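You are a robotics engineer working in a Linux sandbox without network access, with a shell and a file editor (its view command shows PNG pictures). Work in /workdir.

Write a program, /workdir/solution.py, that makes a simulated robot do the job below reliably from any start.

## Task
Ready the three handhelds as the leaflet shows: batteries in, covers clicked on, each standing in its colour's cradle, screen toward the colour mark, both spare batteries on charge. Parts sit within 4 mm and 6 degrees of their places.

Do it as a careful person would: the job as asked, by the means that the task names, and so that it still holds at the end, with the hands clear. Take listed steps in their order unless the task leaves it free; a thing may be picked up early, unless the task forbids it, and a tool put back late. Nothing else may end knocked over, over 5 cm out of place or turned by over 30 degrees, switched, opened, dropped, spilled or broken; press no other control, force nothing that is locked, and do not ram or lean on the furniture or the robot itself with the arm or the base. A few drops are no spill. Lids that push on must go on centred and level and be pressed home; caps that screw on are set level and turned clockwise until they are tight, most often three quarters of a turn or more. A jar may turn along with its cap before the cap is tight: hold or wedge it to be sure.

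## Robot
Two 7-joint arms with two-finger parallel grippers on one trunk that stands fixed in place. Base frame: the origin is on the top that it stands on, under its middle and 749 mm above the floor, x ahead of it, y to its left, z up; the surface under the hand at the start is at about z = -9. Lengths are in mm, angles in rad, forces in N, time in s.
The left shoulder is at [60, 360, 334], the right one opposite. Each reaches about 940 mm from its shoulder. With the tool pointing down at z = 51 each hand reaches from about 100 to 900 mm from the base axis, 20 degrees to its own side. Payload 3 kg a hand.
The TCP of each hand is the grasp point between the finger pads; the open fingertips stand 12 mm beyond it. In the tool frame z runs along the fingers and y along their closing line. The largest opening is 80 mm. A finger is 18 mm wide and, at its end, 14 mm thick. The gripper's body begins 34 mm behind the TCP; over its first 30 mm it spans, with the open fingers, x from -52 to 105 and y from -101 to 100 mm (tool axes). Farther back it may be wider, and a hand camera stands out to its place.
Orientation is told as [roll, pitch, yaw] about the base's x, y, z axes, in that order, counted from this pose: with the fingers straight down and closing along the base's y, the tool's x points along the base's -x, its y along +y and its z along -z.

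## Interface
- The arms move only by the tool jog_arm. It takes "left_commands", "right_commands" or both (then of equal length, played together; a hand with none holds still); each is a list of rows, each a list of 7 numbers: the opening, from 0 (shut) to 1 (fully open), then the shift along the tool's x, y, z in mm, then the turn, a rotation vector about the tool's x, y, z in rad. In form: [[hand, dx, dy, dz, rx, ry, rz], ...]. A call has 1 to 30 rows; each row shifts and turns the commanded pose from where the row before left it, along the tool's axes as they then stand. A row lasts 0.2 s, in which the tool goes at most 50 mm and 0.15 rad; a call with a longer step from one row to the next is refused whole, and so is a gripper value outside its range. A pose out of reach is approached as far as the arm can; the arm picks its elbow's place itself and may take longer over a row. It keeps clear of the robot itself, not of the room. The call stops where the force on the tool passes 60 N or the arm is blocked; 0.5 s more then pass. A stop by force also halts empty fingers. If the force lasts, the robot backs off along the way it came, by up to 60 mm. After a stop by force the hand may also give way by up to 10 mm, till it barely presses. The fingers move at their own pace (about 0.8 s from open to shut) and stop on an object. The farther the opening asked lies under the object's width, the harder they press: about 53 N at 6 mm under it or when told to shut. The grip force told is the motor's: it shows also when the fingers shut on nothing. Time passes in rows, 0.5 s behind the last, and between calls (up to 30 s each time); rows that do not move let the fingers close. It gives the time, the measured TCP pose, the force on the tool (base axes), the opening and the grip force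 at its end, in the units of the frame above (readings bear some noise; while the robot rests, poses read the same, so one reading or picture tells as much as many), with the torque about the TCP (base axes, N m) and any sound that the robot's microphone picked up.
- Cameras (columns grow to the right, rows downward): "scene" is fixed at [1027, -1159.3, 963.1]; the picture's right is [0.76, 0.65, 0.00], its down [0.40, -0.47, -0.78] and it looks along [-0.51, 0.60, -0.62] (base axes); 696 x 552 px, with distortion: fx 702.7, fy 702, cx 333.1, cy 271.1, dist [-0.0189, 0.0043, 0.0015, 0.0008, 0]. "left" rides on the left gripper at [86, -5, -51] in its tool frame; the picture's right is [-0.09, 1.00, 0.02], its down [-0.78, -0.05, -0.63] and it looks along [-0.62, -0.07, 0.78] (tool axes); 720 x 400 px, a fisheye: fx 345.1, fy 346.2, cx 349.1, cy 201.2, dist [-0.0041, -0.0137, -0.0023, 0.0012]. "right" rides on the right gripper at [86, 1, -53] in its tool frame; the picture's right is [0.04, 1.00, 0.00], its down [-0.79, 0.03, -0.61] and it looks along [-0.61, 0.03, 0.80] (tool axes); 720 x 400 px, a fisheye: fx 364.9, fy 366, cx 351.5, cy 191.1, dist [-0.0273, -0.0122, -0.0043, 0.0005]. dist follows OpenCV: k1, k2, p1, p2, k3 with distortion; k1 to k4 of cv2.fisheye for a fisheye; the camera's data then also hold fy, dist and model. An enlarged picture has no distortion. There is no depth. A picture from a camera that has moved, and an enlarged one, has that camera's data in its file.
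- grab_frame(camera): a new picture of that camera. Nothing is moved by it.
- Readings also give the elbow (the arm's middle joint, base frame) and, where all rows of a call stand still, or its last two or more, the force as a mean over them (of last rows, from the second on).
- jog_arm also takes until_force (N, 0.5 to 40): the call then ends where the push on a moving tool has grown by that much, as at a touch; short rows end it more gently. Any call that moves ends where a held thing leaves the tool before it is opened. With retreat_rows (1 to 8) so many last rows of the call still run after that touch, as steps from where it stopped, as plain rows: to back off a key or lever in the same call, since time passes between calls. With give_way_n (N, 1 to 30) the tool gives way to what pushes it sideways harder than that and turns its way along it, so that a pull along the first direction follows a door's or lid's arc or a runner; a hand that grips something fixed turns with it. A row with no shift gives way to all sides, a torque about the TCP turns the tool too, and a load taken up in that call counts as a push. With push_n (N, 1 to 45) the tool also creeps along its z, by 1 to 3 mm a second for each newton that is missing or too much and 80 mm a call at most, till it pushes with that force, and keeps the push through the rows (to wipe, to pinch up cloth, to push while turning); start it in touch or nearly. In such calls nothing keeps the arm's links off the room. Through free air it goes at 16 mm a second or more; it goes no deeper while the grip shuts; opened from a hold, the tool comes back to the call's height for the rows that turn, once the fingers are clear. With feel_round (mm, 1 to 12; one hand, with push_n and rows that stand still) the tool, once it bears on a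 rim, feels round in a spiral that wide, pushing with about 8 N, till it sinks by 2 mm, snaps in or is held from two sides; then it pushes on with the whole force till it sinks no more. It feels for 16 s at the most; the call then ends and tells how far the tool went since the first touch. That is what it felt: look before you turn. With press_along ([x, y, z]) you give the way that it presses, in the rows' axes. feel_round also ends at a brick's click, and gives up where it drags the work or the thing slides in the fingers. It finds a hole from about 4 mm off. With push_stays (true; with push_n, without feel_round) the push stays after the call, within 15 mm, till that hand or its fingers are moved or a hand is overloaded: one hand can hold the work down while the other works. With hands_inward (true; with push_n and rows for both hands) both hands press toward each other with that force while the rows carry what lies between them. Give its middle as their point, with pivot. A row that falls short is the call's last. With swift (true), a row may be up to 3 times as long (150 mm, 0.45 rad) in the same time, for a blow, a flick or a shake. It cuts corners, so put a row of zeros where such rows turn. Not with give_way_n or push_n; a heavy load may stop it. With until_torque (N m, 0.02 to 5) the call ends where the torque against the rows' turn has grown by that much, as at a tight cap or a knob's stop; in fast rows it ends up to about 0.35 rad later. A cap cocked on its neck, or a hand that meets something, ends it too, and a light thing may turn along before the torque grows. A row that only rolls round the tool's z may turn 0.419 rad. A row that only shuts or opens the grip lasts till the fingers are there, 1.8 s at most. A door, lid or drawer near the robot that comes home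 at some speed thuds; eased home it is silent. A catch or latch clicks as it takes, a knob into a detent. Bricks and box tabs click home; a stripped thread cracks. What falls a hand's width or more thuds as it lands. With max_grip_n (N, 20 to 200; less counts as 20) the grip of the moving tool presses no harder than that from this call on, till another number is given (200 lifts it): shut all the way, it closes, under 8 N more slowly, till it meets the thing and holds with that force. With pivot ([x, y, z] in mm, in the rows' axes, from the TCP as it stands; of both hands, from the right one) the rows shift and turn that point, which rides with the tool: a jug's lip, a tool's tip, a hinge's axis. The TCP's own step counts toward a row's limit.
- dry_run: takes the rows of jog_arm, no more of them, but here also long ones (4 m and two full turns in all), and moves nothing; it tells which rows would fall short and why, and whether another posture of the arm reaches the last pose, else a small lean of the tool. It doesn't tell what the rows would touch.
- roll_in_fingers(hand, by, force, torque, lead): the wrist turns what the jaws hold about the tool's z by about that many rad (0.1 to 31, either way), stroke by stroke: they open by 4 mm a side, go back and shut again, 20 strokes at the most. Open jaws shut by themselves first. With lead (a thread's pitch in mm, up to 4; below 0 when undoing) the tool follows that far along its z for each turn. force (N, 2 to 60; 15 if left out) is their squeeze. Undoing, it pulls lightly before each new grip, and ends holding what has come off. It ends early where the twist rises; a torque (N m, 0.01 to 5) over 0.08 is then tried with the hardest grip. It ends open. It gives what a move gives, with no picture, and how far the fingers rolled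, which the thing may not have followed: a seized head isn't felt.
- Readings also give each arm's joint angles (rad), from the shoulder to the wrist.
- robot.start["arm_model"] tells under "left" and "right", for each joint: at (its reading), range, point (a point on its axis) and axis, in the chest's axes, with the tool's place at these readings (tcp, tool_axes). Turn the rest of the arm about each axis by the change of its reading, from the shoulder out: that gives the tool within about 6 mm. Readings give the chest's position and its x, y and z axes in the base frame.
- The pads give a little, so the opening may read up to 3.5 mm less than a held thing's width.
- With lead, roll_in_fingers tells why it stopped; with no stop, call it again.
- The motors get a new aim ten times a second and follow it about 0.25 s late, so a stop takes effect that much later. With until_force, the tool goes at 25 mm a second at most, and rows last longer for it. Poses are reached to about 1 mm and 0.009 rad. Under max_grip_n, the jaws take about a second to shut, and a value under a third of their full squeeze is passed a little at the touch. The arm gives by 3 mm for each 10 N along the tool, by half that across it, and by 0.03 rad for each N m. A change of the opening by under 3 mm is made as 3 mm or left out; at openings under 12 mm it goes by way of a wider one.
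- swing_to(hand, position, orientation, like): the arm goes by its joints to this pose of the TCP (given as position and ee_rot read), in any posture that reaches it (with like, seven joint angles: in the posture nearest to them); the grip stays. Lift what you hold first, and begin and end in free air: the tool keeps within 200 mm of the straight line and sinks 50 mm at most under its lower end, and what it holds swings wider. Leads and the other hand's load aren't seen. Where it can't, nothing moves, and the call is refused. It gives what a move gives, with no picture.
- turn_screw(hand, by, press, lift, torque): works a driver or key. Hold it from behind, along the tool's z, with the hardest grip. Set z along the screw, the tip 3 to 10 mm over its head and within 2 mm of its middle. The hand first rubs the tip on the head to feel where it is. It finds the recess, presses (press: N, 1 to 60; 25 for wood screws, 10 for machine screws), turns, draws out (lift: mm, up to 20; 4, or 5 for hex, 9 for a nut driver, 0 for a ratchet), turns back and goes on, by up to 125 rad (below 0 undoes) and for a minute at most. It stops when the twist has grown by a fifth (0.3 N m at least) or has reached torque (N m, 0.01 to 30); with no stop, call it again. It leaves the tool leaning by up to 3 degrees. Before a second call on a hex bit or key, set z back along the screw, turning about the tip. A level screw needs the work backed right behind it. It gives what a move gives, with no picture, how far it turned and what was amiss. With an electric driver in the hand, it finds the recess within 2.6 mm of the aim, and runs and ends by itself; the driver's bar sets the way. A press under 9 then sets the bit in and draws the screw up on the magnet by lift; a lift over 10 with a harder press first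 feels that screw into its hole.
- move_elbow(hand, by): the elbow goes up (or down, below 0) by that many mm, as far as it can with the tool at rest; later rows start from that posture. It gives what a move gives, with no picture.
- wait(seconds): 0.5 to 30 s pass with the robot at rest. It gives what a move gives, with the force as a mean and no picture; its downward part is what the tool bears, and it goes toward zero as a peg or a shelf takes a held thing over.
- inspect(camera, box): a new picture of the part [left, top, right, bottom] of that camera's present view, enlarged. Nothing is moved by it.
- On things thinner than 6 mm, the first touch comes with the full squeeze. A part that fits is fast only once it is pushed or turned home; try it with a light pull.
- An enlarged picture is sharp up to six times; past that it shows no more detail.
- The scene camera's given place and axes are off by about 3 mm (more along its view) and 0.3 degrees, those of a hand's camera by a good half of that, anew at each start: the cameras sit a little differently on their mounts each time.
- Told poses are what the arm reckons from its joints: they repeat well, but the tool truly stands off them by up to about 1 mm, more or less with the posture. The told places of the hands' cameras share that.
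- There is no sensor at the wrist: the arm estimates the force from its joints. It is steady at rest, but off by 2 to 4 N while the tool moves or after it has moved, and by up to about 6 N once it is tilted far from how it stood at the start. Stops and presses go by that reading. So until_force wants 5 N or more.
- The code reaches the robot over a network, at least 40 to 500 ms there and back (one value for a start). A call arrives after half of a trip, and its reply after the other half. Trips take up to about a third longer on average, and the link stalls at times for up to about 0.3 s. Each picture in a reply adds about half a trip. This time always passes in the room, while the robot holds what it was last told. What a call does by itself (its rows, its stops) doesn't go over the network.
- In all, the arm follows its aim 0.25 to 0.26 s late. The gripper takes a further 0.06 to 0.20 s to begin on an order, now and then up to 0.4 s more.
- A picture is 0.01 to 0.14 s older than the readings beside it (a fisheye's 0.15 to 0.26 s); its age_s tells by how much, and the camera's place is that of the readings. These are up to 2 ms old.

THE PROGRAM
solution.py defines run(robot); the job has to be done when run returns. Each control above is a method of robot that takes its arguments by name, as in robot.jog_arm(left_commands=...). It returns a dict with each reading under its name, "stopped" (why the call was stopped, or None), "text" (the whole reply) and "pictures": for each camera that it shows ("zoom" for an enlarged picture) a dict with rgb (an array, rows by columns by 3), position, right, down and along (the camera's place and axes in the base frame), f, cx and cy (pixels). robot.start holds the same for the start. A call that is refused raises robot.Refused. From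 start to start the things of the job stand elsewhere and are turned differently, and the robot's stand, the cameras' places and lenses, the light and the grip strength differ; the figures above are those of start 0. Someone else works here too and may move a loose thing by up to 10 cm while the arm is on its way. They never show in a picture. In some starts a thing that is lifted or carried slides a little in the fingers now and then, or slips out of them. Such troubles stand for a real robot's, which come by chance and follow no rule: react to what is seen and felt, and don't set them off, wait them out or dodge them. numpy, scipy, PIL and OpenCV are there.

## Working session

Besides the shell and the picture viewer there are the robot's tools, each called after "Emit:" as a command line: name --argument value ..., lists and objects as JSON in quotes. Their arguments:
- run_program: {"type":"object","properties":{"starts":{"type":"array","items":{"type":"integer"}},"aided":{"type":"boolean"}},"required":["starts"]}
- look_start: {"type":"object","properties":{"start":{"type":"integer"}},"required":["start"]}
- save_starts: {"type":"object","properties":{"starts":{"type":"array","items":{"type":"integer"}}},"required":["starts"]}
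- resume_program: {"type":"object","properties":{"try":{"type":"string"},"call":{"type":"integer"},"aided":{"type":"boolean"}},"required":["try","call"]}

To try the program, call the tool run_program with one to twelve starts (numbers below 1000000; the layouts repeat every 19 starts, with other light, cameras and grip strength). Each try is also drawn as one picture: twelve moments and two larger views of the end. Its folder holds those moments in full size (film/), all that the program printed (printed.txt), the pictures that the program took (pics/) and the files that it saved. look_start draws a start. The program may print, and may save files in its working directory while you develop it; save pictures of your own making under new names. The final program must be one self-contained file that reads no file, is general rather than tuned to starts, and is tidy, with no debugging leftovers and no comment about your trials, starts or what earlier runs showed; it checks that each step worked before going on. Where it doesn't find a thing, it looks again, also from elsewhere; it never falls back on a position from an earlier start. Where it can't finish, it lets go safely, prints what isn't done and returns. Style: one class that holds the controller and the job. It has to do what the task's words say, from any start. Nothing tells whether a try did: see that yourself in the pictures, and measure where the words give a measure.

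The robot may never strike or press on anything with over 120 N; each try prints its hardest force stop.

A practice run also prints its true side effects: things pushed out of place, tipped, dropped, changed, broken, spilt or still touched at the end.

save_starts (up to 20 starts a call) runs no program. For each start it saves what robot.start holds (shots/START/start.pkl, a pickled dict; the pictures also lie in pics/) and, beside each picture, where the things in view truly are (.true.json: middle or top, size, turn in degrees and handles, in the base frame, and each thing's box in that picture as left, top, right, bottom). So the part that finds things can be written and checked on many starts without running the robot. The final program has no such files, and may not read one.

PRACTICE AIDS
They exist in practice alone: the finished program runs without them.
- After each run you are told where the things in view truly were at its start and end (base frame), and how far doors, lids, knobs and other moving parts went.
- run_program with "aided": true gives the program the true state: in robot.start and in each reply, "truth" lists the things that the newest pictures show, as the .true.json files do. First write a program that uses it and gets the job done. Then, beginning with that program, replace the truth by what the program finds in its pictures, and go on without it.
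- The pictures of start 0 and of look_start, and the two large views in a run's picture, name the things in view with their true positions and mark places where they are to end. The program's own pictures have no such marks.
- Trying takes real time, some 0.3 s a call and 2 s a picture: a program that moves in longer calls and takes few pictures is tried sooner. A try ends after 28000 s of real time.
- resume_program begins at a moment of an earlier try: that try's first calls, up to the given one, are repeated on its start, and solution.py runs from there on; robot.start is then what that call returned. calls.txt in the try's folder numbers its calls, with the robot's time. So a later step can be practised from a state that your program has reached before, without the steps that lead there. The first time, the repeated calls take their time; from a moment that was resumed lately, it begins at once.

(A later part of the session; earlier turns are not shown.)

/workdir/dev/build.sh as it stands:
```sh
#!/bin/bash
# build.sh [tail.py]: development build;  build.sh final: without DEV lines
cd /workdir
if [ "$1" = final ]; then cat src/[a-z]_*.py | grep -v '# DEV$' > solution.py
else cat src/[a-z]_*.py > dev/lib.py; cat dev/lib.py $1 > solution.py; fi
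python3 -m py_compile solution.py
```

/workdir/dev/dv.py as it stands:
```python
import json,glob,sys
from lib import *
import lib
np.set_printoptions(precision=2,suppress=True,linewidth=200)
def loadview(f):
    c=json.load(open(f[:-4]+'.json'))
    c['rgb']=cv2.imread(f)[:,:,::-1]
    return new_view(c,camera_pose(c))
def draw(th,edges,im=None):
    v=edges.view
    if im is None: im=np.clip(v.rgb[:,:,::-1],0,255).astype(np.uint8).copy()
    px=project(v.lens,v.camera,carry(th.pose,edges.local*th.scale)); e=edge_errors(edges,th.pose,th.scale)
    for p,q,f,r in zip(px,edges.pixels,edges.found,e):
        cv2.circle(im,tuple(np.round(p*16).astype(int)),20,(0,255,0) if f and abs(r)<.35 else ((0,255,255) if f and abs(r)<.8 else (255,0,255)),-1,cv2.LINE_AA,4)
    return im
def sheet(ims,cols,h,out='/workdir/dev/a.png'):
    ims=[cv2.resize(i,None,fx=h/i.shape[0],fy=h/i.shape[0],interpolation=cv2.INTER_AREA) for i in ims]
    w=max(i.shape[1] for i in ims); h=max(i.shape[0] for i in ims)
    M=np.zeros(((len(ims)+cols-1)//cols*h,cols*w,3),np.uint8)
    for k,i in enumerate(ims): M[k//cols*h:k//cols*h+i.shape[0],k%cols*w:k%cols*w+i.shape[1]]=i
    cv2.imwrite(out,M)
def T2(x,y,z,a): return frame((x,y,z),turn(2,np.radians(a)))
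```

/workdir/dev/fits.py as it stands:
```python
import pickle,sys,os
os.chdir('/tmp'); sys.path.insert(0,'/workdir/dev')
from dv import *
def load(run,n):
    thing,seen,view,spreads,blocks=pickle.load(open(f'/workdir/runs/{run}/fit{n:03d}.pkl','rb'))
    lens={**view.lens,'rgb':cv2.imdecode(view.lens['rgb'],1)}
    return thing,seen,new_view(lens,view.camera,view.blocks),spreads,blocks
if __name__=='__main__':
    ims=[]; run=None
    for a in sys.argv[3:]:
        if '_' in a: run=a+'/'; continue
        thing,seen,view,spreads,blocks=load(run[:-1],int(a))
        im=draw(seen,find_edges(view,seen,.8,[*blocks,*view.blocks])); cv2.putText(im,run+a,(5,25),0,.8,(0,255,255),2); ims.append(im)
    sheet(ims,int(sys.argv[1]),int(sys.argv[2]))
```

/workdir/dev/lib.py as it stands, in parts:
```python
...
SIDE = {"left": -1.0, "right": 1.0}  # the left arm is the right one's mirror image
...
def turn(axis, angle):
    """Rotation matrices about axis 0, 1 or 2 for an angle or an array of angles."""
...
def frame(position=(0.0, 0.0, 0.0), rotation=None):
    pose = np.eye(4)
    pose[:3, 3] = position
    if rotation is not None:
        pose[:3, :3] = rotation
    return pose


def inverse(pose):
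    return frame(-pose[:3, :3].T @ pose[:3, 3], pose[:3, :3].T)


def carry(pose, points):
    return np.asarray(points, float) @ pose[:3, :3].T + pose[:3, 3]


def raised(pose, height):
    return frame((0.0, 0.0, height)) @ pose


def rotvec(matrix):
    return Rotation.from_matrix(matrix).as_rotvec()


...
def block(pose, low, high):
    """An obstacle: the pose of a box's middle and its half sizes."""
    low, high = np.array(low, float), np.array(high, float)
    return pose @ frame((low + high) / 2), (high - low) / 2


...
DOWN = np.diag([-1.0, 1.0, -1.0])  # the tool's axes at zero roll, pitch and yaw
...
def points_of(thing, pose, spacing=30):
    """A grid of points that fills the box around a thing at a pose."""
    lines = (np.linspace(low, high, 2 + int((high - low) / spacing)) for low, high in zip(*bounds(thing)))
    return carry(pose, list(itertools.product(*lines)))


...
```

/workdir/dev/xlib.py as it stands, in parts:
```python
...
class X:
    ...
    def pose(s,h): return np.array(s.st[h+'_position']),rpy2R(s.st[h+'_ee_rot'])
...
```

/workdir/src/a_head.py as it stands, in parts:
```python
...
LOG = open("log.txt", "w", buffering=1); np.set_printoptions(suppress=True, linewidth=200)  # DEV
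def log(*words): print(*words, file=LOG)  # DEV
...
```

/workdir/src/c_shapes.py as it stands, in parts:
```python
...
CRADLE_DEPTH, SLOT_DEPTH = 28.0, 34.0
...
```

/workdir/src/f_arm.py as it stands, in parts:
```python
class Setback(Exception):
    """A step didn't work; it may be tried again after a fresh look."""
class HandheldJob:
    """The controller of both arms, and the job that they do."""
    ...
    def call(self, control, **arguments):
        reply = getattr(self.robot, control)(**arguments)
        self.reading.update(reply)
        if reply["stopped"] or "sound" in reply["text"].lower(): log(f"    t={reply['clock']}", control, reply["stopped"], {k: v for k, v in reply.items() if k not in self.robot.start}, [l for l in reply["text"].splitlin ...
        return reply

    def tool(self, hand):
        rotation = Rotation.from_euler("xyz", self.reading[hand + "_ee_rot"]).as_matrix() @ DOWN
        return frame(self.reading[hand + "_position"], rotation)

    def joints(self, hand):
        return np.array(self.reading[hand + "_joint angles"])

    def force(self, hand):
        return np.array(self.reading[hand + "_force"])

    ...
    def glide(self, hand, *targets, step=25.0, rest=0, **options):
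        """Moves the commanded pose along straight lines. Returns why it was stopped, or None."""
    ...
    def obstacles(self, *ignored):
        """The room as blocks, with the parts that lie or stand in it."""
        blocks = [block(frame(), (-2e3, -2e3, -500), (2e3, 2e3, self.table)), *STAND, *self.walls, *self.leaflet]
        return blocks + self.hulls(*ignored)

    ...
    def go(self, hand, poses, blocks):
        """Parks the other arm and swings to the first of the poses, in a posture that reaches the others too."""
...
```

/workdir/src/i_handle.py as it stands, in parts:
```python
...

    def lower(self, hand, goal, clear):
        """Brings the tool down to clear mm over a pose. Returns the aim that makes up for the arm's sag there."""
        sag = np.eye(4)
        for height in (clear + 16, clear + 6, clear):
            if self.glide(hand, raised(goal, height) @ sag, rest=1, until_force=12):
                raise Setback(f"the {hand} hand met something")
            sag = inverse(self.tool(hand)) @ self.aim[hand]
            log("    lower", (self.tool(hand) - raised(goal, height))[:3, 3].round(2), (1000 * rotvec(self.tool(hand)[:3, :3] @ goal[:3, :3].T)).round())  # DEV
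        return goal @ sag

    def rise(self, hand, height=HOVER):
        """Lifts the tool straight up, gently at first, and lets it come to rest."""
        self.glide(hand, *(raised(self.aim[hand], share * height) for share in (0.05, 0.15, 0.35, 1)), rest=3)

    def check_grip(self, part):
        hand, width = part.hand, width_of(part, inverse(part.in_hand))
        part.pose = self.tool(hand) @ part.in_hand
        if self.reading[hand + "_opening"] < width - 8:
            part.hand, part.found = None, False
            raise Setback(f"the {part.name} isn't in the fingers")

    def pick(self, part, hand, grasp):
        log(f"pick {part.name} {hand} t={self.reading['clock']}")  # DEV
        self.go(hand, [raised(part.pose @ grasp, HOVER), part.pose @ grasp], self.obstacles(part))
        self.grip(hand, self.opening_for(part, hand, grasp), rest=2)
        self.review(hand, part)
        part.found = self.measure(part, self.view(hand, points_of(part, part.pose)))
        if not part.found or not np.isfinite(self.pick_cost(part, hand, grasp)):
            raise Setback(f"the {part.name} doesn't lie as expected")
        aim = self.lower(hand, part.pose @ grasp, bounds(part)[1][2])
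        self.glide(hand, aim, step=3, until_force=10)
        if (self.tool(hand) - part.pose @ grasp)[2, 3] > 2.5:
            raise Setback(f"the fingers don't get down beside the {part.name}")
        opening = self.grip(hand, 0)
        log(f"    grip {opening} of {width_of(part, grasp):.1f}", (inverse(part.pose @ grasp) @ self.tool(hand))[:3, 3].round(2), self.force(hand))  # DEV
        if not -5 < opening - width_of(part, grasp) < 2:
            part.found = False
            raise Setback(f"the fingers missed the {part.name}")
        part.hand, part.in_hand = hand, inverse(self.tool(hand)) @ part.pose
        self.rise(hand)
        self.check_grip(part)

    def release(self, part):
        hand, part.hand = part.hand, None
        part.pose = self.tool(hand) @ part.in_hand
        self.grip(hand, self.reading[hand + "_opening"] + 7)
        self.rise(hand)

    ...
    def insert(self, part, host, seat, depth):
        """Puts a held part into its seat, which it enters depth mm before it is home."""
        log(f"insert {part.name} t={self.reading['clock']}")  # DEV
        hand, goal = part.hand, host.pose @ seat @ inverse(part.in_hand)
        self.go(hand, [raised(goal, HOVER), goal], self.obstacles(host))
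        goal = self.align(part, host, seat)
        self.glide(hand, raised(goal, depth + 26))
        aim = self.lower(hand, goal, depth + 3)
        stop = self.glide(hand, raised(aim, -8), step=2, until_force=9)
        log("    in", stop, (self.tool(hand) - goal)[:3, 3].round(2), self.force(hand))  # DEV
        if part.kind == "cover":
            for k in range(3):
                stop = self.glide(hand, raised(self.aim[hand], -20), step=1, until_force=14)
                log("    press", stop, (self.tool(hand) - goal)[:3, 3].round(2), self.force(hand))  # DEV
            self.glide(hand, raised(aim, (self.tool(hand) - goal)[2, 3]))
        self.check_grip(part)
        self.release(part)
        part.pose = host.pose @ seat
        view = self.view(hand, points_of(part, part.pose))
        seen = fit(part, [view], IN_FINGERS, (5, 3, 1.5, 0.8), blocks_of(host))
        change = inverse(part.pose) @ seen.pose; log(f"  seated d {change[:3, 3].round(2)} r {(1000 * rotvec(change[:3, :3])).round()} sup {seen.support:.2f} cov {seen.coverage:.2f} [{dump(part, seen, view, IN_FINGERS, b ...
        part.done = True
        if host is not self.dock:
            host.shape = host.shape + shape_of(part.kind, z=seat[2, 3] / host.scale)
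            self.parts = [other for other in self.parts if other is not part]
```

View /workdir/dev/a.png

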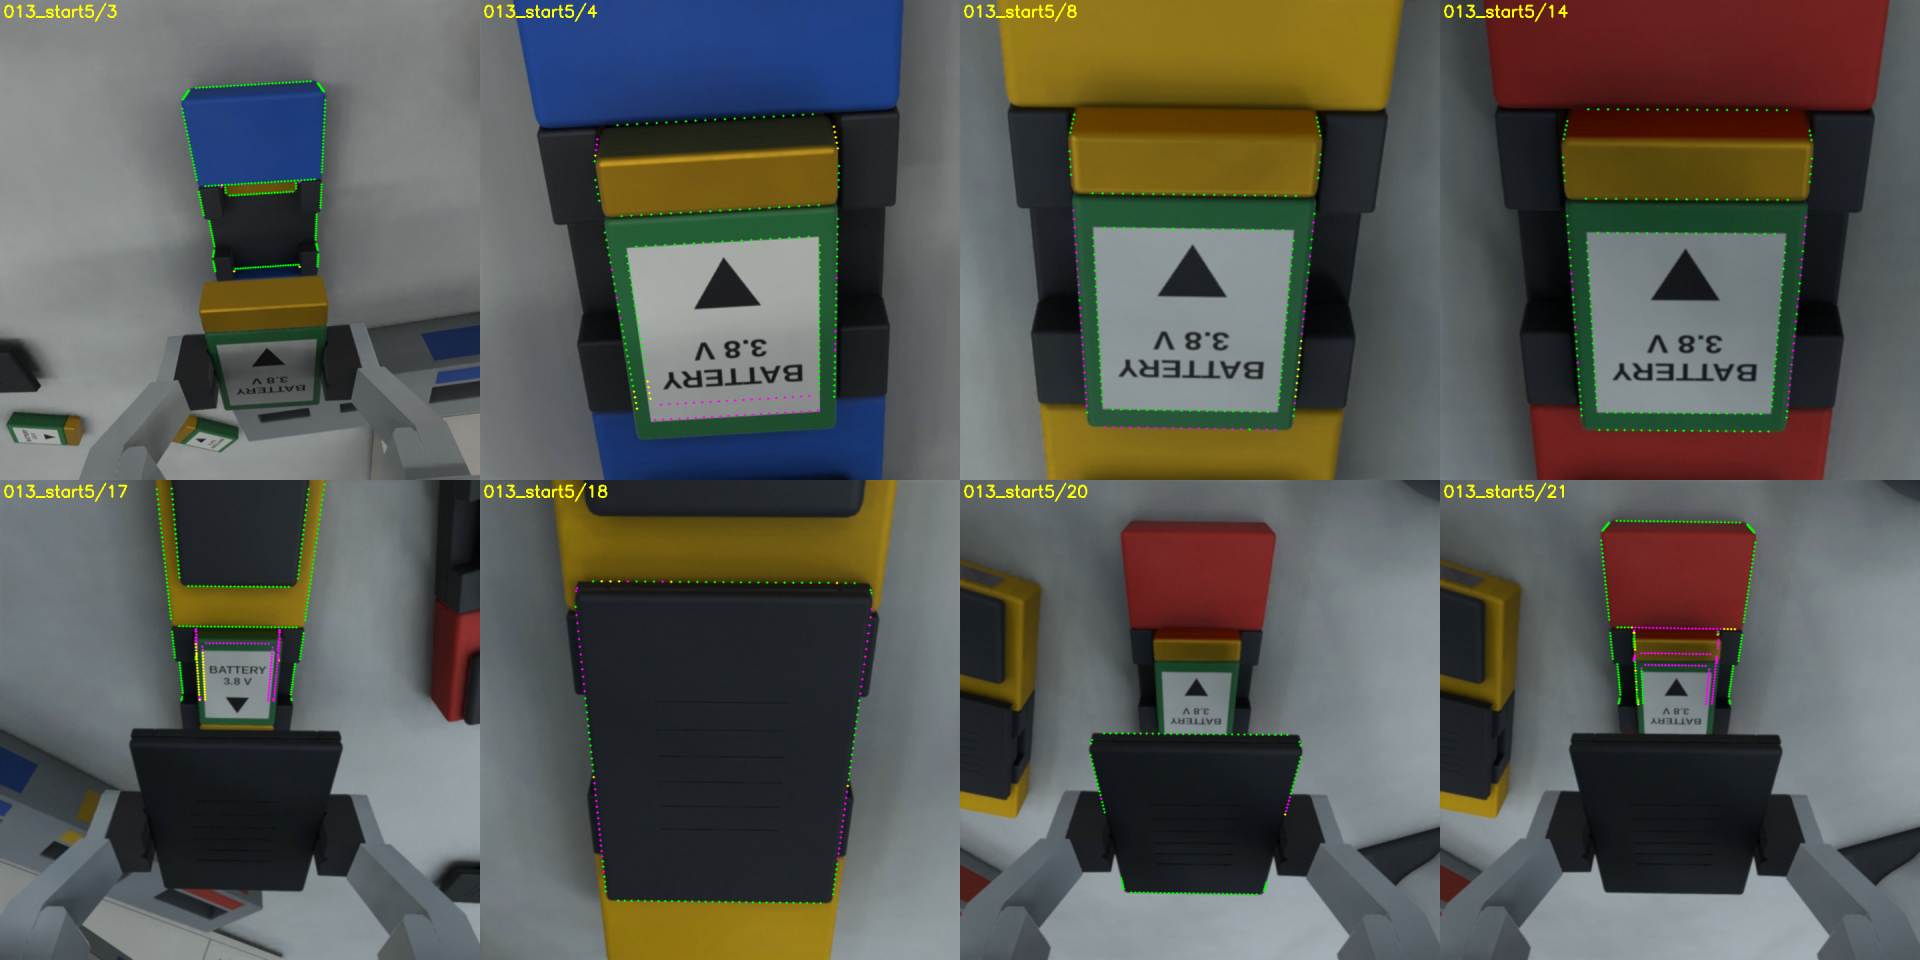

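```bash
cd /workdir; cat > dev/t.py <<'EOF'

def run(robot):
    j = HandheldJob(robot)
    for h in SIDE: j.glide(h, raised(j.aim[h], max(420 - j.aim[h][2, 3], 1)))
    j.leaflet=[block(frame(),(500,-300,-20),(900,500,310)),block(frame(),(760,-2000,-20),(1900,2000,2000))]
    h='right'
    for P,yaw,pitch in (((265,8,150),0.7,0),((300,-300,150),-2.0,0),((400,-60,220),0,0.7)):
        G=frame(P,turn(2,yaw)@turn(1,pitch)@DOWN)
        for mode in ('none','pos','slow'):
            j.go(h,[raised(G,160)@frame((20,30,0))],j.obstacles()); j.go(h,[raised(G,70)],j.obstacles()); j.call('wait',seconds=.8)
            off=np.zeros(3); log(P,mode,j.joints(h))
            def rep(tag,W): log('  ',tag,(j.tool(h)-W)[:3,3].round(1),(1000*rotvec(j.tool(h)[:3,:3]@W[:3,:3].T)).round(),(1000*(j.joints(h)-q0)).round())
            q0=j.joints(h); rep(70,raised(G,70))
            for z in (40,30,22,15,10,5,0):
                j.glide(h,frame(off)@raised(G,z),**(dict(step=2 if z<40 else 5,until_force=9) if mode!='none' else {})); rep(z,raised(G,z))
                if z==22 and mode=='none': j.call('wait',seconds=2); rep('w ',raised(G,z))
                if mode=='pos' and z>15: off-=(j.tool(h)-raised(G,z))[:3,3]
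EOF
dev/build.sh dev/t.py
```

```text
(no output)
```

Emit:
run_program --starts '[5]'

```text
start 5: the program crashed; ended at 51 s after 35 calls; force stops 0; side effects: none; picture: runs/014_start5/film.png
truly, at the start (base frame, mm): red handheld middle [128.0, 23.0, 8.0], turned -12.0 degrees; battery middle [262.0, -308.0, 0.0], turned 77.0 degrees; yellow handheld middle [265.0, 8.0, 8.0], turned 130.0 degrees; battery middle [456.0, -416.0, 0.0], turned 154.0 degrees; blue handheld middle [296.0, -176.0, 8.0], turned -100.0 degrees; battery middle [294.0, 207.0, 0.0], turned -27.0 degrees; battery middle [511.0, -286.0, 0.0], turned -47.0 degrees; battery middle [313.0, -472.0, 0.0], turned 78.0 degrees; battery cover middle [357.0, -402.0, 1.0], turned -14.0 degrees; battery cover middle [298.0, 315.0, 1.0], turned 37.0 degrees; battery cover middle [420.0, 293.0, 1.0], turned -57.0 degrees; leaflet middle [644.0, 99.0, 137.0], turned -93.0 degrees
truly, at the end (base frame, mm): red handheld middle [128.0, 23.0, 8.0], turned -12.0 degrees; battery middle [262.0, -308.0, 0.0], turned 77.0 degrees; yellow handheld middle [265.0, 8.0, 8.0], turned 130.0 degrees; battery middle [456.0, -416.0, 0.0], turned 154.0 degrees; blue handheld middle [296.0, -176.0, 8.0], turned -100.0 degrees; battery middle [294.0, 207.0, 0.0], turned -27.0 degrees; battery middle [511.0, -286.0, 0.0], turned -47.0 degrees; battery middle [313.0, -472.0, 0.0], turned 78.0 degrees; battery cover middle [357.0, -402.0, 1.0], turned -14.0 degrees; battery cover middle [298.0, 315.0, 1.0], turned 37.0 degrees; battery cover middle [420.0, 293.0, 1.0], turned -57.0 degrees
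Traceback (most recent call last):
  File "solution.py", line 1277, in run
    j.go(h,[raised(G,160)@frame((20,30,0))],j.obstacles()); j.go(h,[raised(G,70)],j.obstacles()); j.call('wait',seconds=.8)
                                                            ~~~~^^^^^^^^^^^^^^^^^^^^^^^^^^^^^^^^
  File "solution.py", line 774, in go
    raise Setback(f"the {hand} arm can't reach")
<run_path>.Setback: the right arm can't reach
```

```bash
cd /workdir; cat runs/014_start5/log.txt | tr -s ' ' | sed 's/\. / /g; s/\.\]/]/g'
```

```text
(265, 8, 150) none [ 0.862 -0.206 0.204 2.62 0.061 0.724 0.314]
 70 [0.4 0.2 0 ] [-2 -1 2] [0 0 0 0 0 0 0]
 40 [0.1 0.3 0.4] [-2 -1 2] [ -7 72 11 21 -14 -90 14]
 30 [ 0.1 -0.1 -0.1] [-2 -1 2] [ -10 96 12 28 -23 -122 18]
 22 [-0.1 0 0 ] [-2 -1 2] [ -12 117 14 31 -30 -146 25]
 w [-0.1 0.1 0.2] [-2 -1 2] [ -12 117 14 31 -28 -146 23]
 15 [-0.1 0.2 -0.4] [-2 -1 2] [ -14 138 16 33 -35 -169 30]
 10 [0 0.4 0.3] [-2 -1 2] [ -16 150 16 35 -40 -183 33]
 5 [ 0.1 0.3 -0.2] [-2 -1 2] [ -17 166 18 36 -45 -199 37]
 0 [-0.1 -0.6 -0.4] [-2 -1 2] [ -19 178 18 40 -52 -216 40]
(265, 8, 150) pos [ 1.018 -0.204 0.047 2.621 0.014 0.724 0.349]
 70 [-0.6 -0.1 0.1] [0 0 3] [0 0 0 0 0 0 0]
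 40 [0.3 0 0 ] [0 0 3] [ -7 71 5 21 -4 -92 2]
 30 [ 0.2 0 -0.2] [0 0 3] [ -9 98 9 27 -5 -124 4]
 22 [-0.1 0.3 -0.1] [0 0 3] [ -11 118 9 30 -5 -146 5]
 15 [ 0 -0.1 0 ] [0 0 3] [ -11 136 11 34 -7 -169 5]
 10 [-0.3 -0.3 -0.2] [0 0 3] [ -13 148 11 35 -9 -185 7]
 5 [-0.1 -0.1 -0.4] [0 0 3] [ -14 164 12 37 -11 -200 9]
 0 [ 0 -0.1 0.2] [0 0 3] [ -14 176 12 39 -12 -214 9]
(265, 8, 150) slow [ 1.014 -0.204 0.051 2.621 0.014 0.724 0.349]
 70 [-0.3 -0.2 -0.3] [0 0 4] [0 0 0 0 0 0 0]
 40 [-0.4 0.5 -0.7] [0 0 4] [ -5 73 7 21 -2 -94 4]
 30 [-0.3 0.2 0.2] [0 0 4] [ -7 94 7 28 -4 -122 4]
 22 [-0.3 -0.1 0 ] [0 0 4] [ -9 117 8 32 -5 -146 5]
 15 [-0.2 0.2 -0.1] [0 0 4] [ -10 136 10 34 -7 -169 7]
 10 [-0.2 0.2 -0.6] [0 0 4] [ -12 152 12 35 -9 -186 7]
 5 [-0.2 0.1 -0.7] [0 0 4] [ -12 166 12 35 -11 -200 9]
 0 [-0.4 0.1 -0.9] [0 0 4] [ -14 180 12 37 -12 -218 11]
```

```bash
cd /workdir
python3 - <<'EOF'
s=open('src/i_handle.py').read()
a=s.index('    def lower'); b=s.index('    def rise')
s=s[:a]+'''    def lower(self, hand, goal, clear, tip=(0, 0, 0)):
        """Brings the tool down to clear mm over a pose. Returns the aim that puts a point of the tool exactly."""
        if self.glide(hand, raised(goal, clear + 12), raised(goal, clear + 6), rest=1, until_force=12):
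            raise Setback(f"the {hand} hand met something")
        aim = frame((goal - self.tool(hand))[:3, :3] @ tip) @ goal
        if self.glide(hand, raised(aim, clear), until_force=12):
            raise Setback(f"the {hand} hand met something")
        log("    lower", (carry(self.tool(hand), tip) - carry(raised(goal, clear), tip)).round(2), (1000 * rotvec(self.tool(hand)[:3, :3] @ goal[:3, :3].T)).round())  # DEV
        return aim

'''+s[b:]
a=s.index('        aim = self.lower(hand, goal, depth + 3)'); b=s.index('        self.check_grip(part)\n        self.release(part)\n        part.pose = host')
s=s[:a]+'''        points = points_of(part, host.pose @ seat)
        tip = carry(inverse(goal), points[points[:, 2] < points[:, 2].min() + 2].mean(0))
        aim = self.lower(hand, goal, depth + 3, tip)
        stop = self.glide(hand, raised(aim, -12), step=2, until_force=9)
        log("    in", (carry(self.tool(hand), tip) - carry(goal, tip)).round(2), self.force(hand))  # DEV
        while stop and self.force(hand)[2] < 44 and (self.aim[hand] - goal)[2, 3] > -35 and (self.tool(hand) - goal)[2, 3] < depth - 1:
            self.glide(hand, raised(self.aim[hand], -3), step=1.5)
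            log("    press", (carry(self.tool(hand), tip) - carry(goal, tip)).round(1), self.force(hand))  # DEV
        self.glide(hand, raised(aim, (self.tool(hand) - goal)[2, 3] - 1), step=5)
        log("    relax", (carry(self.tool(hand), tip) - carry(goal, tip)).round(1), self.force(hand))  # DEV
'''+s[b:]
open('src/i_handle.py','w').write(s)
s=open('src/f_arm.py').read()
a=s.index('        if reply["stopped"] or "sound"'); b=s.index('\n',a)
s=s[:a]+'''        extra = [l for l in reply["text"].splitlines() if l.split(":")[0] not in self.robot.start and "joints allow" not in l and "as much as was asked" not in l]; extra and log(f"    t={reply['clock']}", control, extra, [k for k in reply if "sound" in k or "hear" in k])  # DEV'''+s[b:]
open('src/f_arm.py','w').write(s)
EOF
dev/build.sh
```

```text
(no output)
```

Emit:
run_program --starts '[5]'

```text
start 5: the program ran to its end; ended at 502 s after 330 calls; force stops 0; side effects: none; picture: runs/015_start5/film.png
truly, at the start (base frame, mm): red handheld middle [128.0, 23.0, 8.0], turned -12.0 degrees; battery middle [262.0, -308.0, 0.0], turned 77.0 degrees; yellow handheld middle [265.0, 8.0, 8.0], turned 130.0 degrees; battery middle [456.0, -416.0, 0.0], turned 154.0 degrees; blue handheld middle [296.0, -176.0, 8.0], turned -100.0 degrees; battery middle [294.0, 207.0, 0.0], turned -27.0 degrees; battery middle [511.0, -286.0, 0.0], turned -47.0 degrees; battery middle [313.0, -472.0, 0.0], turned 78.0 degrees; battery cover middle [357.0, -402.0, 1.0], turned -14.0 degrees; battery cover middle [298.0, 315.0, 1.0], turned 37.0 degrees; battery cover middle [420.0, 293.0, 1.0], turned -57.0 degrees; leaflet middle [644.0, 99.0, 137.0], turned -93.0 degrees
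truly, at the end (base frame, mm): red handheld middle [444.0, 113.0, 81.0], turned 88.0 degrees; yellow handheld middle [441.0, 25.0, 81.0], turned 88.0 degrees; battery middle [456.0, -416.0, 0.0], turned 154.0 degrees; blue handheld middle [437.0, -62.0, 81.0], turned 88.0 degrees; battery middle [313.0, -472.0, 0.0], turned 78.0 degrees; battery cover middle [444.0, -62.0, 70.0], turned 88.0 degrees
Stopped: no hand gets at the parts
```

```bash
cd /workdir; sed -n '/choose/,$p' runs/015_start5/log.txt | grep -v "cov .* free" | tr -s ' ' | cut -c1-200 | awk '/^ press/{gsub(/[][]/," "); printf "(%s,%s) ", $4,$7; next}{print}'
```

```text
choose cost 1.62 ("the blue handheld's battery", 'left', array([ 263., -308., -0.]))
pick battery left t=40.1
 t=50.4 jog_arm ['left_mean force: [-1.13, 1.82, 0.11]', 'right_mean force: [-0.87, 1.93, 1.05]'] []
 see battery d [0.08 0.29 0.81] r [0. 1. 3.] sup 1.00 cov 1.00 [1]
 lower [-0.46 -0.05 -0.18] [ 1. 4. -5.]
 t=57.8 jog_arm ['left_mean force: [-1.75, -0.8, 1.68]', 'right_mean force: [-0.94, 1.92, 1.09]'] []
 grip 33.8 of 34.9 [ 0.03 -0.06 0.11] [-1.9 -0.9 1.7]
 t=60.0 jog_arm ['left_mean force: [-2.13, 2.73, -1.44]', 'right_mean force: [-0.95, 1.9, 1.07]'] []
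insert battery t=60.0
 t=66.9 wait ['left_mean force: [-0.93, 0.48, -0.48]', 'right_mean force: [-0.98, 1.91, 1.08]'] []
 see battery d [-0.18 0.03 0.31] r [4. 4. 2.] sup 0.96 cov 0.62 [2]
 see blue handheld d [1.19 0.3 0.56] r [-0. 4. 3.] sup 0.99 cov 0.56 [3]
 lower [ 0.08 -0.15 0.15] [4. 0. 2.]
 in [-0.18 -0.33 6.54] [-3. 2.3 4.4]
(6.4,7.3) (6.4,14.1) (5.8,18.5) (4.1,21.7) (2.1,23.5) (0.3,26.) (0.2,26.9) (0.3,40.2) (0.,40.) (-0.2,52.7)  relax [ 0.3 -1. -0.2] [-1.4 -0.8 0.8]
 t=86.2 jog_arm ['left_mean force: [-1.84, 0.46, 1.25]', 'right_mean force: [-0.98, 1.9, 1.1]'] []
 t=88.4 jog_arm ['left_mean force: [-1.33, 1.12, -0.42]', 'right_mean force: [-0.98, 1.94, 1.08]'] []
 seated d [ 0.75 -1.18 0.53] r [-1. 2. 8.] sup 0.70 cov 0.88 [4]
choose cost 1.71 ("the yellow handheld's battery", 'right', array([296., 207., -0.]))
pick battery right t=88.4
 t=99.1 jog_arm ['left_mean force: [-2.41, 1.28, -0.58]', 'right_mean force: [0.09, 0.06, 2.34]'] []
 see battery d [-0.23 0.66 0.33] r [ 0. 1. -0.] sup 1.00 cov 1.00 [5]
 lower [ 0.3 0.07 -0.1 ] [ 1. -1. -4.]
 t=106.7 jog_arm ['left_mean force: [-2.34, 1.28, -0.57]', 'right_mean force: [-0.84, 0.54, 2.92]'] []
 grip 33.8 of 34.9 [-0.46 -0.1 -0.67] [-0.9 0.3 3.4]
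 t=108.9 jog_arm ['left_mean force: [-2.34, 1.25, -0.52]', 'right_mean force: [0.02, 0.68, -0.07]'] []
insert battery t=108.9
 t=115.1 wait ['left_mean force: [-2.46, 1.22, -0.49]', 'right_mean force: [-0.79, 1.5, 0.81]'] []
 see battery d [-0.15 0.44 0.32] r [ 2. 5. -2.] sup 0.91 cov 0.63 [6]
 see yellow handheld d [ 1.3 -0.09 0.34] r [ 0. 0. -1.] sup 1.00 cov 0.47 [7]
 lower [ 0.22 -0.19 0.09] [ 2. -2. -4.]
 in [0.14 0.65 2.98] [-0.4 0.5 -0.6]
(2.9,3.9) (2.1,12.) (0.5,14.7) (0.2,21.1) (-0.1,32.7) (-0.2,39.8) (-0.2,48.4)  relax [ 0. 0. -0.] [-1.5 1.3 1.6]
 t=130.9 jog_arm ['left_mean force: [-2.71, 1.06, -0.19]', 'right_mean force: [-1.22, 0.82, 1.48]'] []
 t=133.1 jog_arm ['left_mean force: [-2.72, 1.07, -0.23]', 'right_mean force: [-1.39, -0.24, 0.66]'] []
 seated d [-0.05 -0.14 0.04] r [ 1. 6. -2.] sup 0.69 cov 0.89 [8]
choose cost inf None
relocate red handheld right [127. 12.] -> [155. 50.] cost 1.18
pick red handheld right t=133.1
 t=141.2 jog_arm ['left_mean force: [-2.72, 1.12, -0.3]', 'right_mean force: [0.68, 0.6, -0.96]'] []
 see red handheld d [-0.14 1.12 -0.14] r [ 0. 3. -4.] sup 0.94 cov 0.90 [9]
 lower [0.41 0.17 0.24] [-2. 2. 6.]
 t=149.0 jog_arm ['left_mean force: [-2.68, 1.16, -0.23]', 'right_mean force: [-1.17, 1.18, 1.54]'] []
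 grip 54.5 of 54.2 [-0.1 -0.12 0.2 ] [-1.2 1.1 2.2]
 t=151.2 jog_arm ['left_mean force: [-2.64, 1.21, -0.23]', 'right_mean force: [0.03, 1.06, -1.74]'] []
 t=153.5 wait ['left_mean force: [-2.31, 0.91, 0.18]', 'right_mean force: [-1.4, 1.79, -1.17]'] []
 see red handheld d [ 0.28 0.23 -0.07] r [ 3. 2. -5.] sup 1.00 cov 0.67 [10]
 lower [ 0.4 -0.03 -0.55] [ 1. -2. -4.]
 t=161.1 jog_arm ['left_mean force: [-2.24, 0.9, 0.23]', 'right_mean force: [-0.94, 0.75, 0.64]'] []
 t=163.3 jog_arm ['left_mean force: [-2.24, 0.95, 0.2]', 'right_mean force: [-0.65, 1.56, -0.22]'] []
choose cost 2.60 ("the red handheld's battery", 'right', array([ 511., -285., -0.]))
pick battery right t=163.3
 t=168.4 jog_arm ['left_mean force: [-2.77, 0.99, 0.2]', 'right_mean force: [-1.09, 0.61, 1.43]'] []
 see battery d [-0.18 -0.88 0.17] r [ 0. 1. -2.] sup 1.00 cov 1.00 [11]
 lower [-0.01 -0.02 -0.24] [-2. -1. -1.]
 t=175.5 jog_arm ['left_mean force: [-2.8, 1.0, 0.17]', 'right_mean force: [-1.47, 0.51, 1.9]'] []
 grip 33.8 of 34.9 [-0.05 -0.08 -0.13] [-1.4 0.5 1.8]
 t=177.7 jog_arm ['left_mean force: [-2.77, 1.03, 0.17]', 'right_mean force: [-0.86, 0.6, 0.15]'] []
insert battery t=177.7
 t=181.6 wait ['left_mean force: [-2.81, 1.03, 0.15]', 'right_mean force: [0.14, 0.37, 1.79]'] []
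 see battery d [-0.54 -0.04 0.45] r [-0. 6. -1.] sup 0.97 cov 0.63 [12]
 see red handheld d [-0.12 0.02 0.11] r [ 0. 2. -1.] sup 0.99 cov 0.56 [13]
 lower [-0.04 0.18 0.4 ] [2. 3. 1.]
 in [-0.03 0.24 2.98] [-0.3 0.4 -0.5]
(2.8,7.4) (1.9,12.4) (0.2,17.3) (0.1,25.9) (0.4,30.8) (-0.1,36.2) (-0.3,52.9)  relax [-0.2 -0. 0.1] [-1. 1.4 1.4]
 t=197.4 jog_arm ['left_mean force: [-2.81, 0.71, 0.19]', 'right_mean force: [-0.99, 1.03, 1.79]'] []
 t=199.6 jog_arm ['left_mean force: [-2.7, 0.97, -0.29]', 'right_mean force: [-0.15, 0.55, 0.92]'] []
 seated d [ 0.48 -0.13 0.57] r [0. 8. 6.] sup 0.82 cov 0.90 [14]
choose cost 1.41 ("the yellow handheld's cover", 'right', array([420., 293., 1.]))
pick cover right t=199.6
 t=205.1 jog_arm ['left_mean force: [-2.69, 0.99, -0.31]', 'right_mean force: [-0.67, 0.44, 1.0]'] []
 see cover d [0.48 0.36 0.35] r [-0. -0. -1.] sup 1.00 cov 1.00 [15]
 lower [ 0.23 -0.2 0.18] [2. 1. 5.]
 t=212.8 jog_arm ['left_mean force: [-2.69, 1.03, -0.32]', 'right_mean force: [-0.47, 0.36, 1.86]'] []
 grip 47.7 of 48.4 [-0.25 -0.05 0.15] [-0.5 0.4 1.9]
 t=215.0 jog_arm ['left_mean force: [-2.7, 1.05, -0.32]', 'right_mean force: [-0.92, 0.43, 0.99]'] []
insert cover t=215.0
 t=219.5 wait ['left_mean force: [-2.68, 1.07, -0.29]', 'right_mean force: [0.16, 1.42, 0.8]'] []
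 see cover d [ 0.41 -0.36 -0.4 ] r [ 1. -0. 2.] sup 0.94 cov 0.69 [16]
 see yellow handheld d [-0.59 0.06 -0.06] r [2. 1. 4.] sup 0.96 cov 0.56 [17]
 lower [-0.31 0.34 0.47] [ 2. 3. -2.]
 in [0.19 0.44 0.72] [-1.1 0.5 1.6]
(0.6,9.8) (0.5,17.5) (0.5,25.8) (0.4,34.7)  t=230.5 jog_arm ['heard: snap'] ['heard']
(-0.6,40.1) (-0.6,48.3)  relax [ 0.1 0.6 -0.6] [-0.5 2.1 4.6]
 t=234.0 jog_arm ['left_mean force: [-2.72, 1.11, -0.32]', 'right_mean force: [-0.56, 0.67, 2.93]'] []
 t=236.2 jog_arm ['left_mean force: [-2.76, 1.12, -0.34]', 'right_mean force: [-1.71, 0.56, 0.58]'] []
 seated d [-0.31 0.08 0.34] r [ 3. 7. -2.] sup 0.65 cov 1.00 [18]
choose cost 2.09 ("the red handheld's cover", 'right', array([299., 315., 1.]))
pick cover right t=236.2
 t=241.2 jog_arm ['left_mean force: [-2.75, 1.18, -0.38]', 'right_mean force: [-0.3, 0.04, 2.13]'] []
 see cover d [ 0.6 0.64 -0.4 ] r [0. 1. 1.] sup 1.00 cov 1.00 [19]
 lower [ 0.43 0.03 -0.27] [-0. 5. 2.]
 t=248.9 jog_arm ['left_mean force: [-2.65, 1.2, -0.38]', 'right_mean force: [-1.36, 0.42, 1.99]'] []
 grip 47.9 of 48.4 [ 0.02 -0.4 0. ] [-1.6 0.5 1.5]
 t=251.1 jog_arm ['left_mean force: [-2.65, 1.21, -0.35]', 'right_mean force: [-0.49, -0.18, 0.23]'] []
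insert cover t=251.1
 t=257.2 wait ['left_mean force: [-2.66, 1.15, -0.39]', 'right_mean force: [-0.04, 0.96, 0.78]'] []
 see cover d [ 0.48 -0.7 0.53] r [-0. 1. 0.] sup 0.93 cov 0.70 [20]
 see red handheld d [-0.35 -0.34 1.42] r [-1. -0. 14.] sup 0.86 cov 0.51 [21]
 lower [ 0.31 -0.2 -0.1 ] [ 1. 3. -3.]
 in [-0.2 0.6 -0.25] [0. 0.5 0.6]
(-0.4,10.5) (-0.5,18.5) (-0.5,27.2) (-0.6,36.6)  t=268.6 jog_arm ['heard: snap'] ['heard']
(-1.6,41.9) (-1.6,52.3)  relax [-0.2 0.4 -1.5] [0.5 1.7 3.6]
 t=272.3 jog_arm ['left_mean force: [-2.66, 1.1, -0.45]', 'right_mean force: [0.19, 0.17, 2.49]'] []
 t=274.6 jog_arm ['left_mean force: [-2.51, 1.19, -0.8]', 'right_mean force: [-0.6, -0.22, -0.18]'] []
 seated d [-0.16 2.4 5.15] r [ 18. -152. 4.] sup 0.61 cov 1.00 [22]
choose cost 3.41 ("the blue handheld's cover", 'right', array([ 357., -401., 1.]))
pick cover right t=274.6
 t=285.0 jog_arm ['left_mean force: [-2.45, 1.19, -0.85]', 'right_mean force: [-1.29, 0.63, 0.12]'] []
 see cover d [ 1.42 -0.14 0.17] r [ 0. 0. -4.] sup 1.00 cov 1.00 [23]
 lower [ 0.23 0.12 -0.04] [-2. -1. 1.]
 t=292.6 jog_arm ['left_mean force: [-2.38, 1.21, -0.84]', 'right_mean force: [-0.51, 0.36, 1.47]'] []
 grip 47.9 of 48.4 [0.02 0.03 0.37] [-0.5 0.4 1.5]
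 t=294.9 jog_arm ['left_mean force: [-2.32, 1.28, -0.76]', 'right_mean force: [-1.06, 0.11, 0.66]'] []
insert cover t=294.9
 t=303.0 wait ['left_mean force: [-2.03, 1.73, -0.07]', 'right_mean force: [-0.25, 0.24, 0.2]'] []
 see cover d [ 0.34 -0.03 -0.12] r [ 2. 1. -1.] sup 0.96 cov 0.70 [24]
 see blue handheld d [-1.89 -1.93 -0.19] r [ 2. -0. 10.] sup 0.96 cov 0.55 [25]
 lower [ 0.13 -0.11 -0.13] [-2. -2. 2.]
 in [0.23 0.07 0.92] [-0.6 0.8 1.2]
(0.7,10.8) (0.6,21.2) (0.5,29.9)  t=313.2 jog_arm ['heard: snap'] ['heard']
(-0.3,36.8) (-0.3,46.3)  relax [ 0.3 0.6 -0.2] [-0.7 -0.1 3.7]
 t=316.9 jog_arm ['left_mean force: [-1.66, 1.66, 0.31]', 'right_mean force: [-1.28, 0.66, 2.75]'] []
 t=319.1 jog_arm ['left_mean force: [-1.62, 1.64, 0.28]', 'right_mean force: [-1.15, 0.36, 0.62]'] []
 seated d [-5.19 -0.17 7.77] r [ 3. 22. -5.] sup 0.46 cov 1.00 [26]
choose cost 1.20 ('the red handheld in its cradle', 'right', array([160., 59., 9.]))
pick red handheld right t=319.1
 t=327.2 jog_arm ['left_mean force: [-2.45, 1.06, -0.62]', 'right_mean force: [-0.92, 1.65, -0.47]'] []
 see red handheld d [-0.43 2.68 -1.94] r [ 0. 1. -19.] sup 1.00 cov 1.00 [27]
 lower [ 0.19 -0.06 0.04] [ 3. -2. -0.]
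 t=335.2 jog_arm ['left_mean force: [-2.45, 1.12, -0.59]', 'right_mean force: [-0.69, 1.96, 0.72]'] []
 grip 54.5 of 54.2 [-0.04 -0.15 -0.61] [-0.7 2.5 0.1]
 t=337.4 jog_arm ['left_mean force: [-2.44, 1.11, -0.6]', 'right_mean force: [-1.08, 0.94, -3.58]'] []
insert red handheld t=337.4
 t=345.8 wait ['left_mean force: [-2.35, 1.27, -0.44]', 'right_mean force: [-1.27, 2.66, -1.46]'] []
 see red handheld d [ 0.19 0.14 -0.36] r [ 4. -1. -2.] sup 0.95 cov 0.81 [28]
 see dock d [0. 0. 0.] r [0. 0. 0.] sup 0.00 cov 0.00 [29]
 see dock d [0. 0. 0.] r [0. 0. 0.] sup 0.00 cov 0.00 [30]
 lower [-0.55 -0.12 -0.38] [-2. 5. -3.]
 in [-0.83 0.27 0.94] [-0.2 1. -0.1]
(0.9,6.) (1.,13.3) (1.1,20.8) (1.1,28.3) (1.1,35.4) (1.1,43.) (1.1,50.2)  relax [1.1 0.2 0.9] [1.5 1.2 0.6]
 t=364.8 jog_arm ['left_mean force: [-2.12, 1.17, -0.7]', 'right_mean force: [0.96, 1.88, 0.54]'] []
 t=367.1 jog_arm ['left_mean force: [-2.16, 1.18, -0.66]', 'right_mean force: [0.14, 2.62, 0.98]'] []
 seated d [ 1.33 -0.41 -1.68] r [ -2. -10. -1.] sup 0.83 cov 0.62 [31]
choose cost 2.51 ('the yellow handheld in its cradle', 'right', array([265., 7., 8.]))
pick yellow handheld right t=367.1
 t=374.4 jog_arm ['left_mean force: [-1.84, 0.9, -1.11]', 'right_mean force: [-2.09, -0.87, 1.58]'] []
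 see yellow handheld d [ 0.69 0.37 -0.72] r [-0. 2. -6.] sup 1.00 cov 1.00 [32]
 lower [-0.08 -0.08 0.1 ] [-1. 2. -4.]
 t=382.6 jog_arm ['left_mean force: [-2.01, 0.72, -1.26]', 'right_mean force: [-2.55, -1.67, 2.23]'] []
 grip 54.5 of 54.2 [-0.46 -0.04 -1.06] [-1.8 -0.6 1.4]
 t=384.8 jog_arm ['left_mean force: [-2.32, 0.56, -1.91]', 'right_mean force: [-2.86, -0.74, -2.06]'] []
insert yellow handheld t=384.8
 posture off [ 0.28 0. 0.24 2.22 -0.08 1.35 -1.92] [ 0.76 0. -0.25 2.22 -0.08 1.34 -1.92]
 t=394.8 wait ['left_mean force: [-1.99, 0.49, -1.69]', 'right_mean force: [-0.34, 2.78, -1.07]'] []
 see yellow handheld d [-0.14 0.1 -0.17] r [-2. 0. -2.] sup 0.96 cov 0.80 [33]
 see dock d [0. 0. 0.] r [0. 0. 0.] sup 0.00 cov 0.00 [34]
 see dock d [0. 0. 0.] r [0. 0. 0.] sup 0.00 cov 0.00 [35]
 lower [ 0.16 -0.08 0.08] [2. 1. 1.]
 in [-0.54 0.32 1. ] [-0.6 2.2 -0.6]
(0.9,6.9) (0.9,14.3) (0.8,22.6) (0.8,31.6) (0.8,40.1) (0.6,48.6)  relax [-0.2 0.5 0.9] [-0.9 4.2 3.9]
 t=412.3 jog_arm ['left_mean force: [-2.08, 0.59, -1.7]', 'right_mean force: [-1.01, 3.34, 0.67]'] []
 t=414.5 jog_arm ['left_mean force: [-2.06, 0.63, -1.68]', 'right_mean force: [-1.14, 1.8, 0.08]'] []
 seated d [ 1.09 -0.14 -1.87] r [ 4. -9. -2.] sup 0.97 cov 0.62 [36]
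choose cost inf None
relocate blue handheld left [ 284. -176.] -> [ 281. -179.] cost 1.48
pick blue handheld left t=414.5
 t=425.9 jog_arm ['left_mean force: [-1.05, 1.72, -0.44]', 'right_mean force: [-0.35, 0.67, 1.01]'] []
 see blue handheld d [ 1.34 0.54 -0.13] r [-1. -4. -1.] sup 1.00 cov 1.00 [37]
 lower [ 0.13 -0.13 0.52] [ 1. 2. -3.]
 t=433.8 jog_arm ['left_mean force: [-2.11, 0.82, -0.11]', 'right_mean force: [-0.33, 0.63, 1.04]'] []
 grip 54.5 of 54.2 [-0.14 -0.46 -0.24] [-2.8 0.6 -0.1]
 t=436.0 jog_arm ['left_mean force: [-1.3, 0.82, -2.88]', 'right_mean force: [-0.44, 0.67, 0.94]'] []
 t=440.3 wait ['left_mean force: [0.47, 1.23, -3.37]', 'right_mean force: [-0.43, 0.73, 0.94]'] []
 see blue handheld d [0.15 0.09 0.08] r [-3. -6. -4.] sup 1.00 cov 0.62 [38]
 lower [-0.22 -0.21 -0.37] [ 2. -2. 1.]
 t=447.3 jog_arm ['left_mean force: [-2.31, 0.86, -1.2]', 'right_mean force: [-0.39, 0.74, 0.93]'] []
 t=449.6 jog_arm ['left_mean force: [-1.34, 0.77, -0.31]', 'right_mean force: [-0.38, 0.73, 0.9]'] []
choose cost 1.59 ('the blue handheld in its cradle', 'right', array([ 282., -168., 8.]))
pick blue handheld right t=449.6
 t=458.9 jog_arm ['left_mean force: [-1.13, 0.47, -0.08]', 'right_mean force: [-0.9, 1.31, -1.52]'] []
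 see blue handheld d [ 0.23 1.26 -0.44] r [0. 3. 0.] sup 1.00 cov 1.00 [39]
 lower [-0.01 -0.21 0.06] [ 2. -0. -4.]
 t=467.0 jog_arm ['left_mean force: [-1.08, 0.59, -0.18]', 'right_mean force: [-0.11, 0.29, 0.37]'] []
 grip 54.5 of 54.2 [-0.21 -0.28 -0.22] [-0.6 0.5 0.2]
 t=469.3 jog_arm ['left_mean force: [-1.08, 0.62, -0.23]', 'right_mean force: [0.16, 0.74, -4.82]'] []
insert blue handheld t=469.3
 t=477.2 wait ['left_mean force: [-1.14, 0.67, -0.14]', 'right_mean force: [-0.51, 2.55, -2.65]'] []
 see blue handheld d [-0.09 -0.06 -0.43] r [ 4. 1. -4.] sup 0.97 cov 0.81 [40]
 see dock d [0. 0. 0.] r [0. 0. 0.] sup 0.00 cov 0.00 [41]
 see dock d [0. 0. 0.] r [0. 0. 0.] sup 0.00 cov 0.00 [42]
 lower [ 0.38 0.06 -0.46] [ 2. -4. -3.]
 in [-1.25 -0.31 0.97] [-0.6 3.4 -0.8]
(1.,6.9) (1.,14.7) (1.,23.1) (0.8,31.4) (0.8,40.2) (0.8,47.8)  relax [0.7 0.1 0.8] [0.5 2.3 3.3]
 t=494.7 jog_arm ['left_mean force: [-0.94, 0.67, -0.21]', 'right_mean force: [-0.3, 3.7, 0.17]'] []
 t=496.9 jog_arm ['left_mean force: [-0.92, 0.69, -0.25]', 'right_mean force: [-1.18, 2.35, 1.38]'] []
 seated d [ 1.33 0.01 -1.79] r [ -3. -10. -1.] sup 0.82 cov 0.62 [43]
choose cost inf None
SETBACK no hand gets at the parts
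choose cost inf None
SETBACK no hand gets at the parts
choose cost inf None
SETBACK no hand gets at the parts
choose cost inf None
SETBACK no hand gets at the parts
choose cost inf None
SETBACK no hand gets at the parts
```

```bash
cd /workdir
sed -i 's/and "joints allow" not in l/and "joints allow" not in l and "mean force" not in l/; s/, \[k for k in reply if "sound" in k or "hear" in k\])/)/' src/f_arm.py; python3 dev/fits.py 3 480 015_start5 21 22 26 27 28 31
```

```text
(no output)
```

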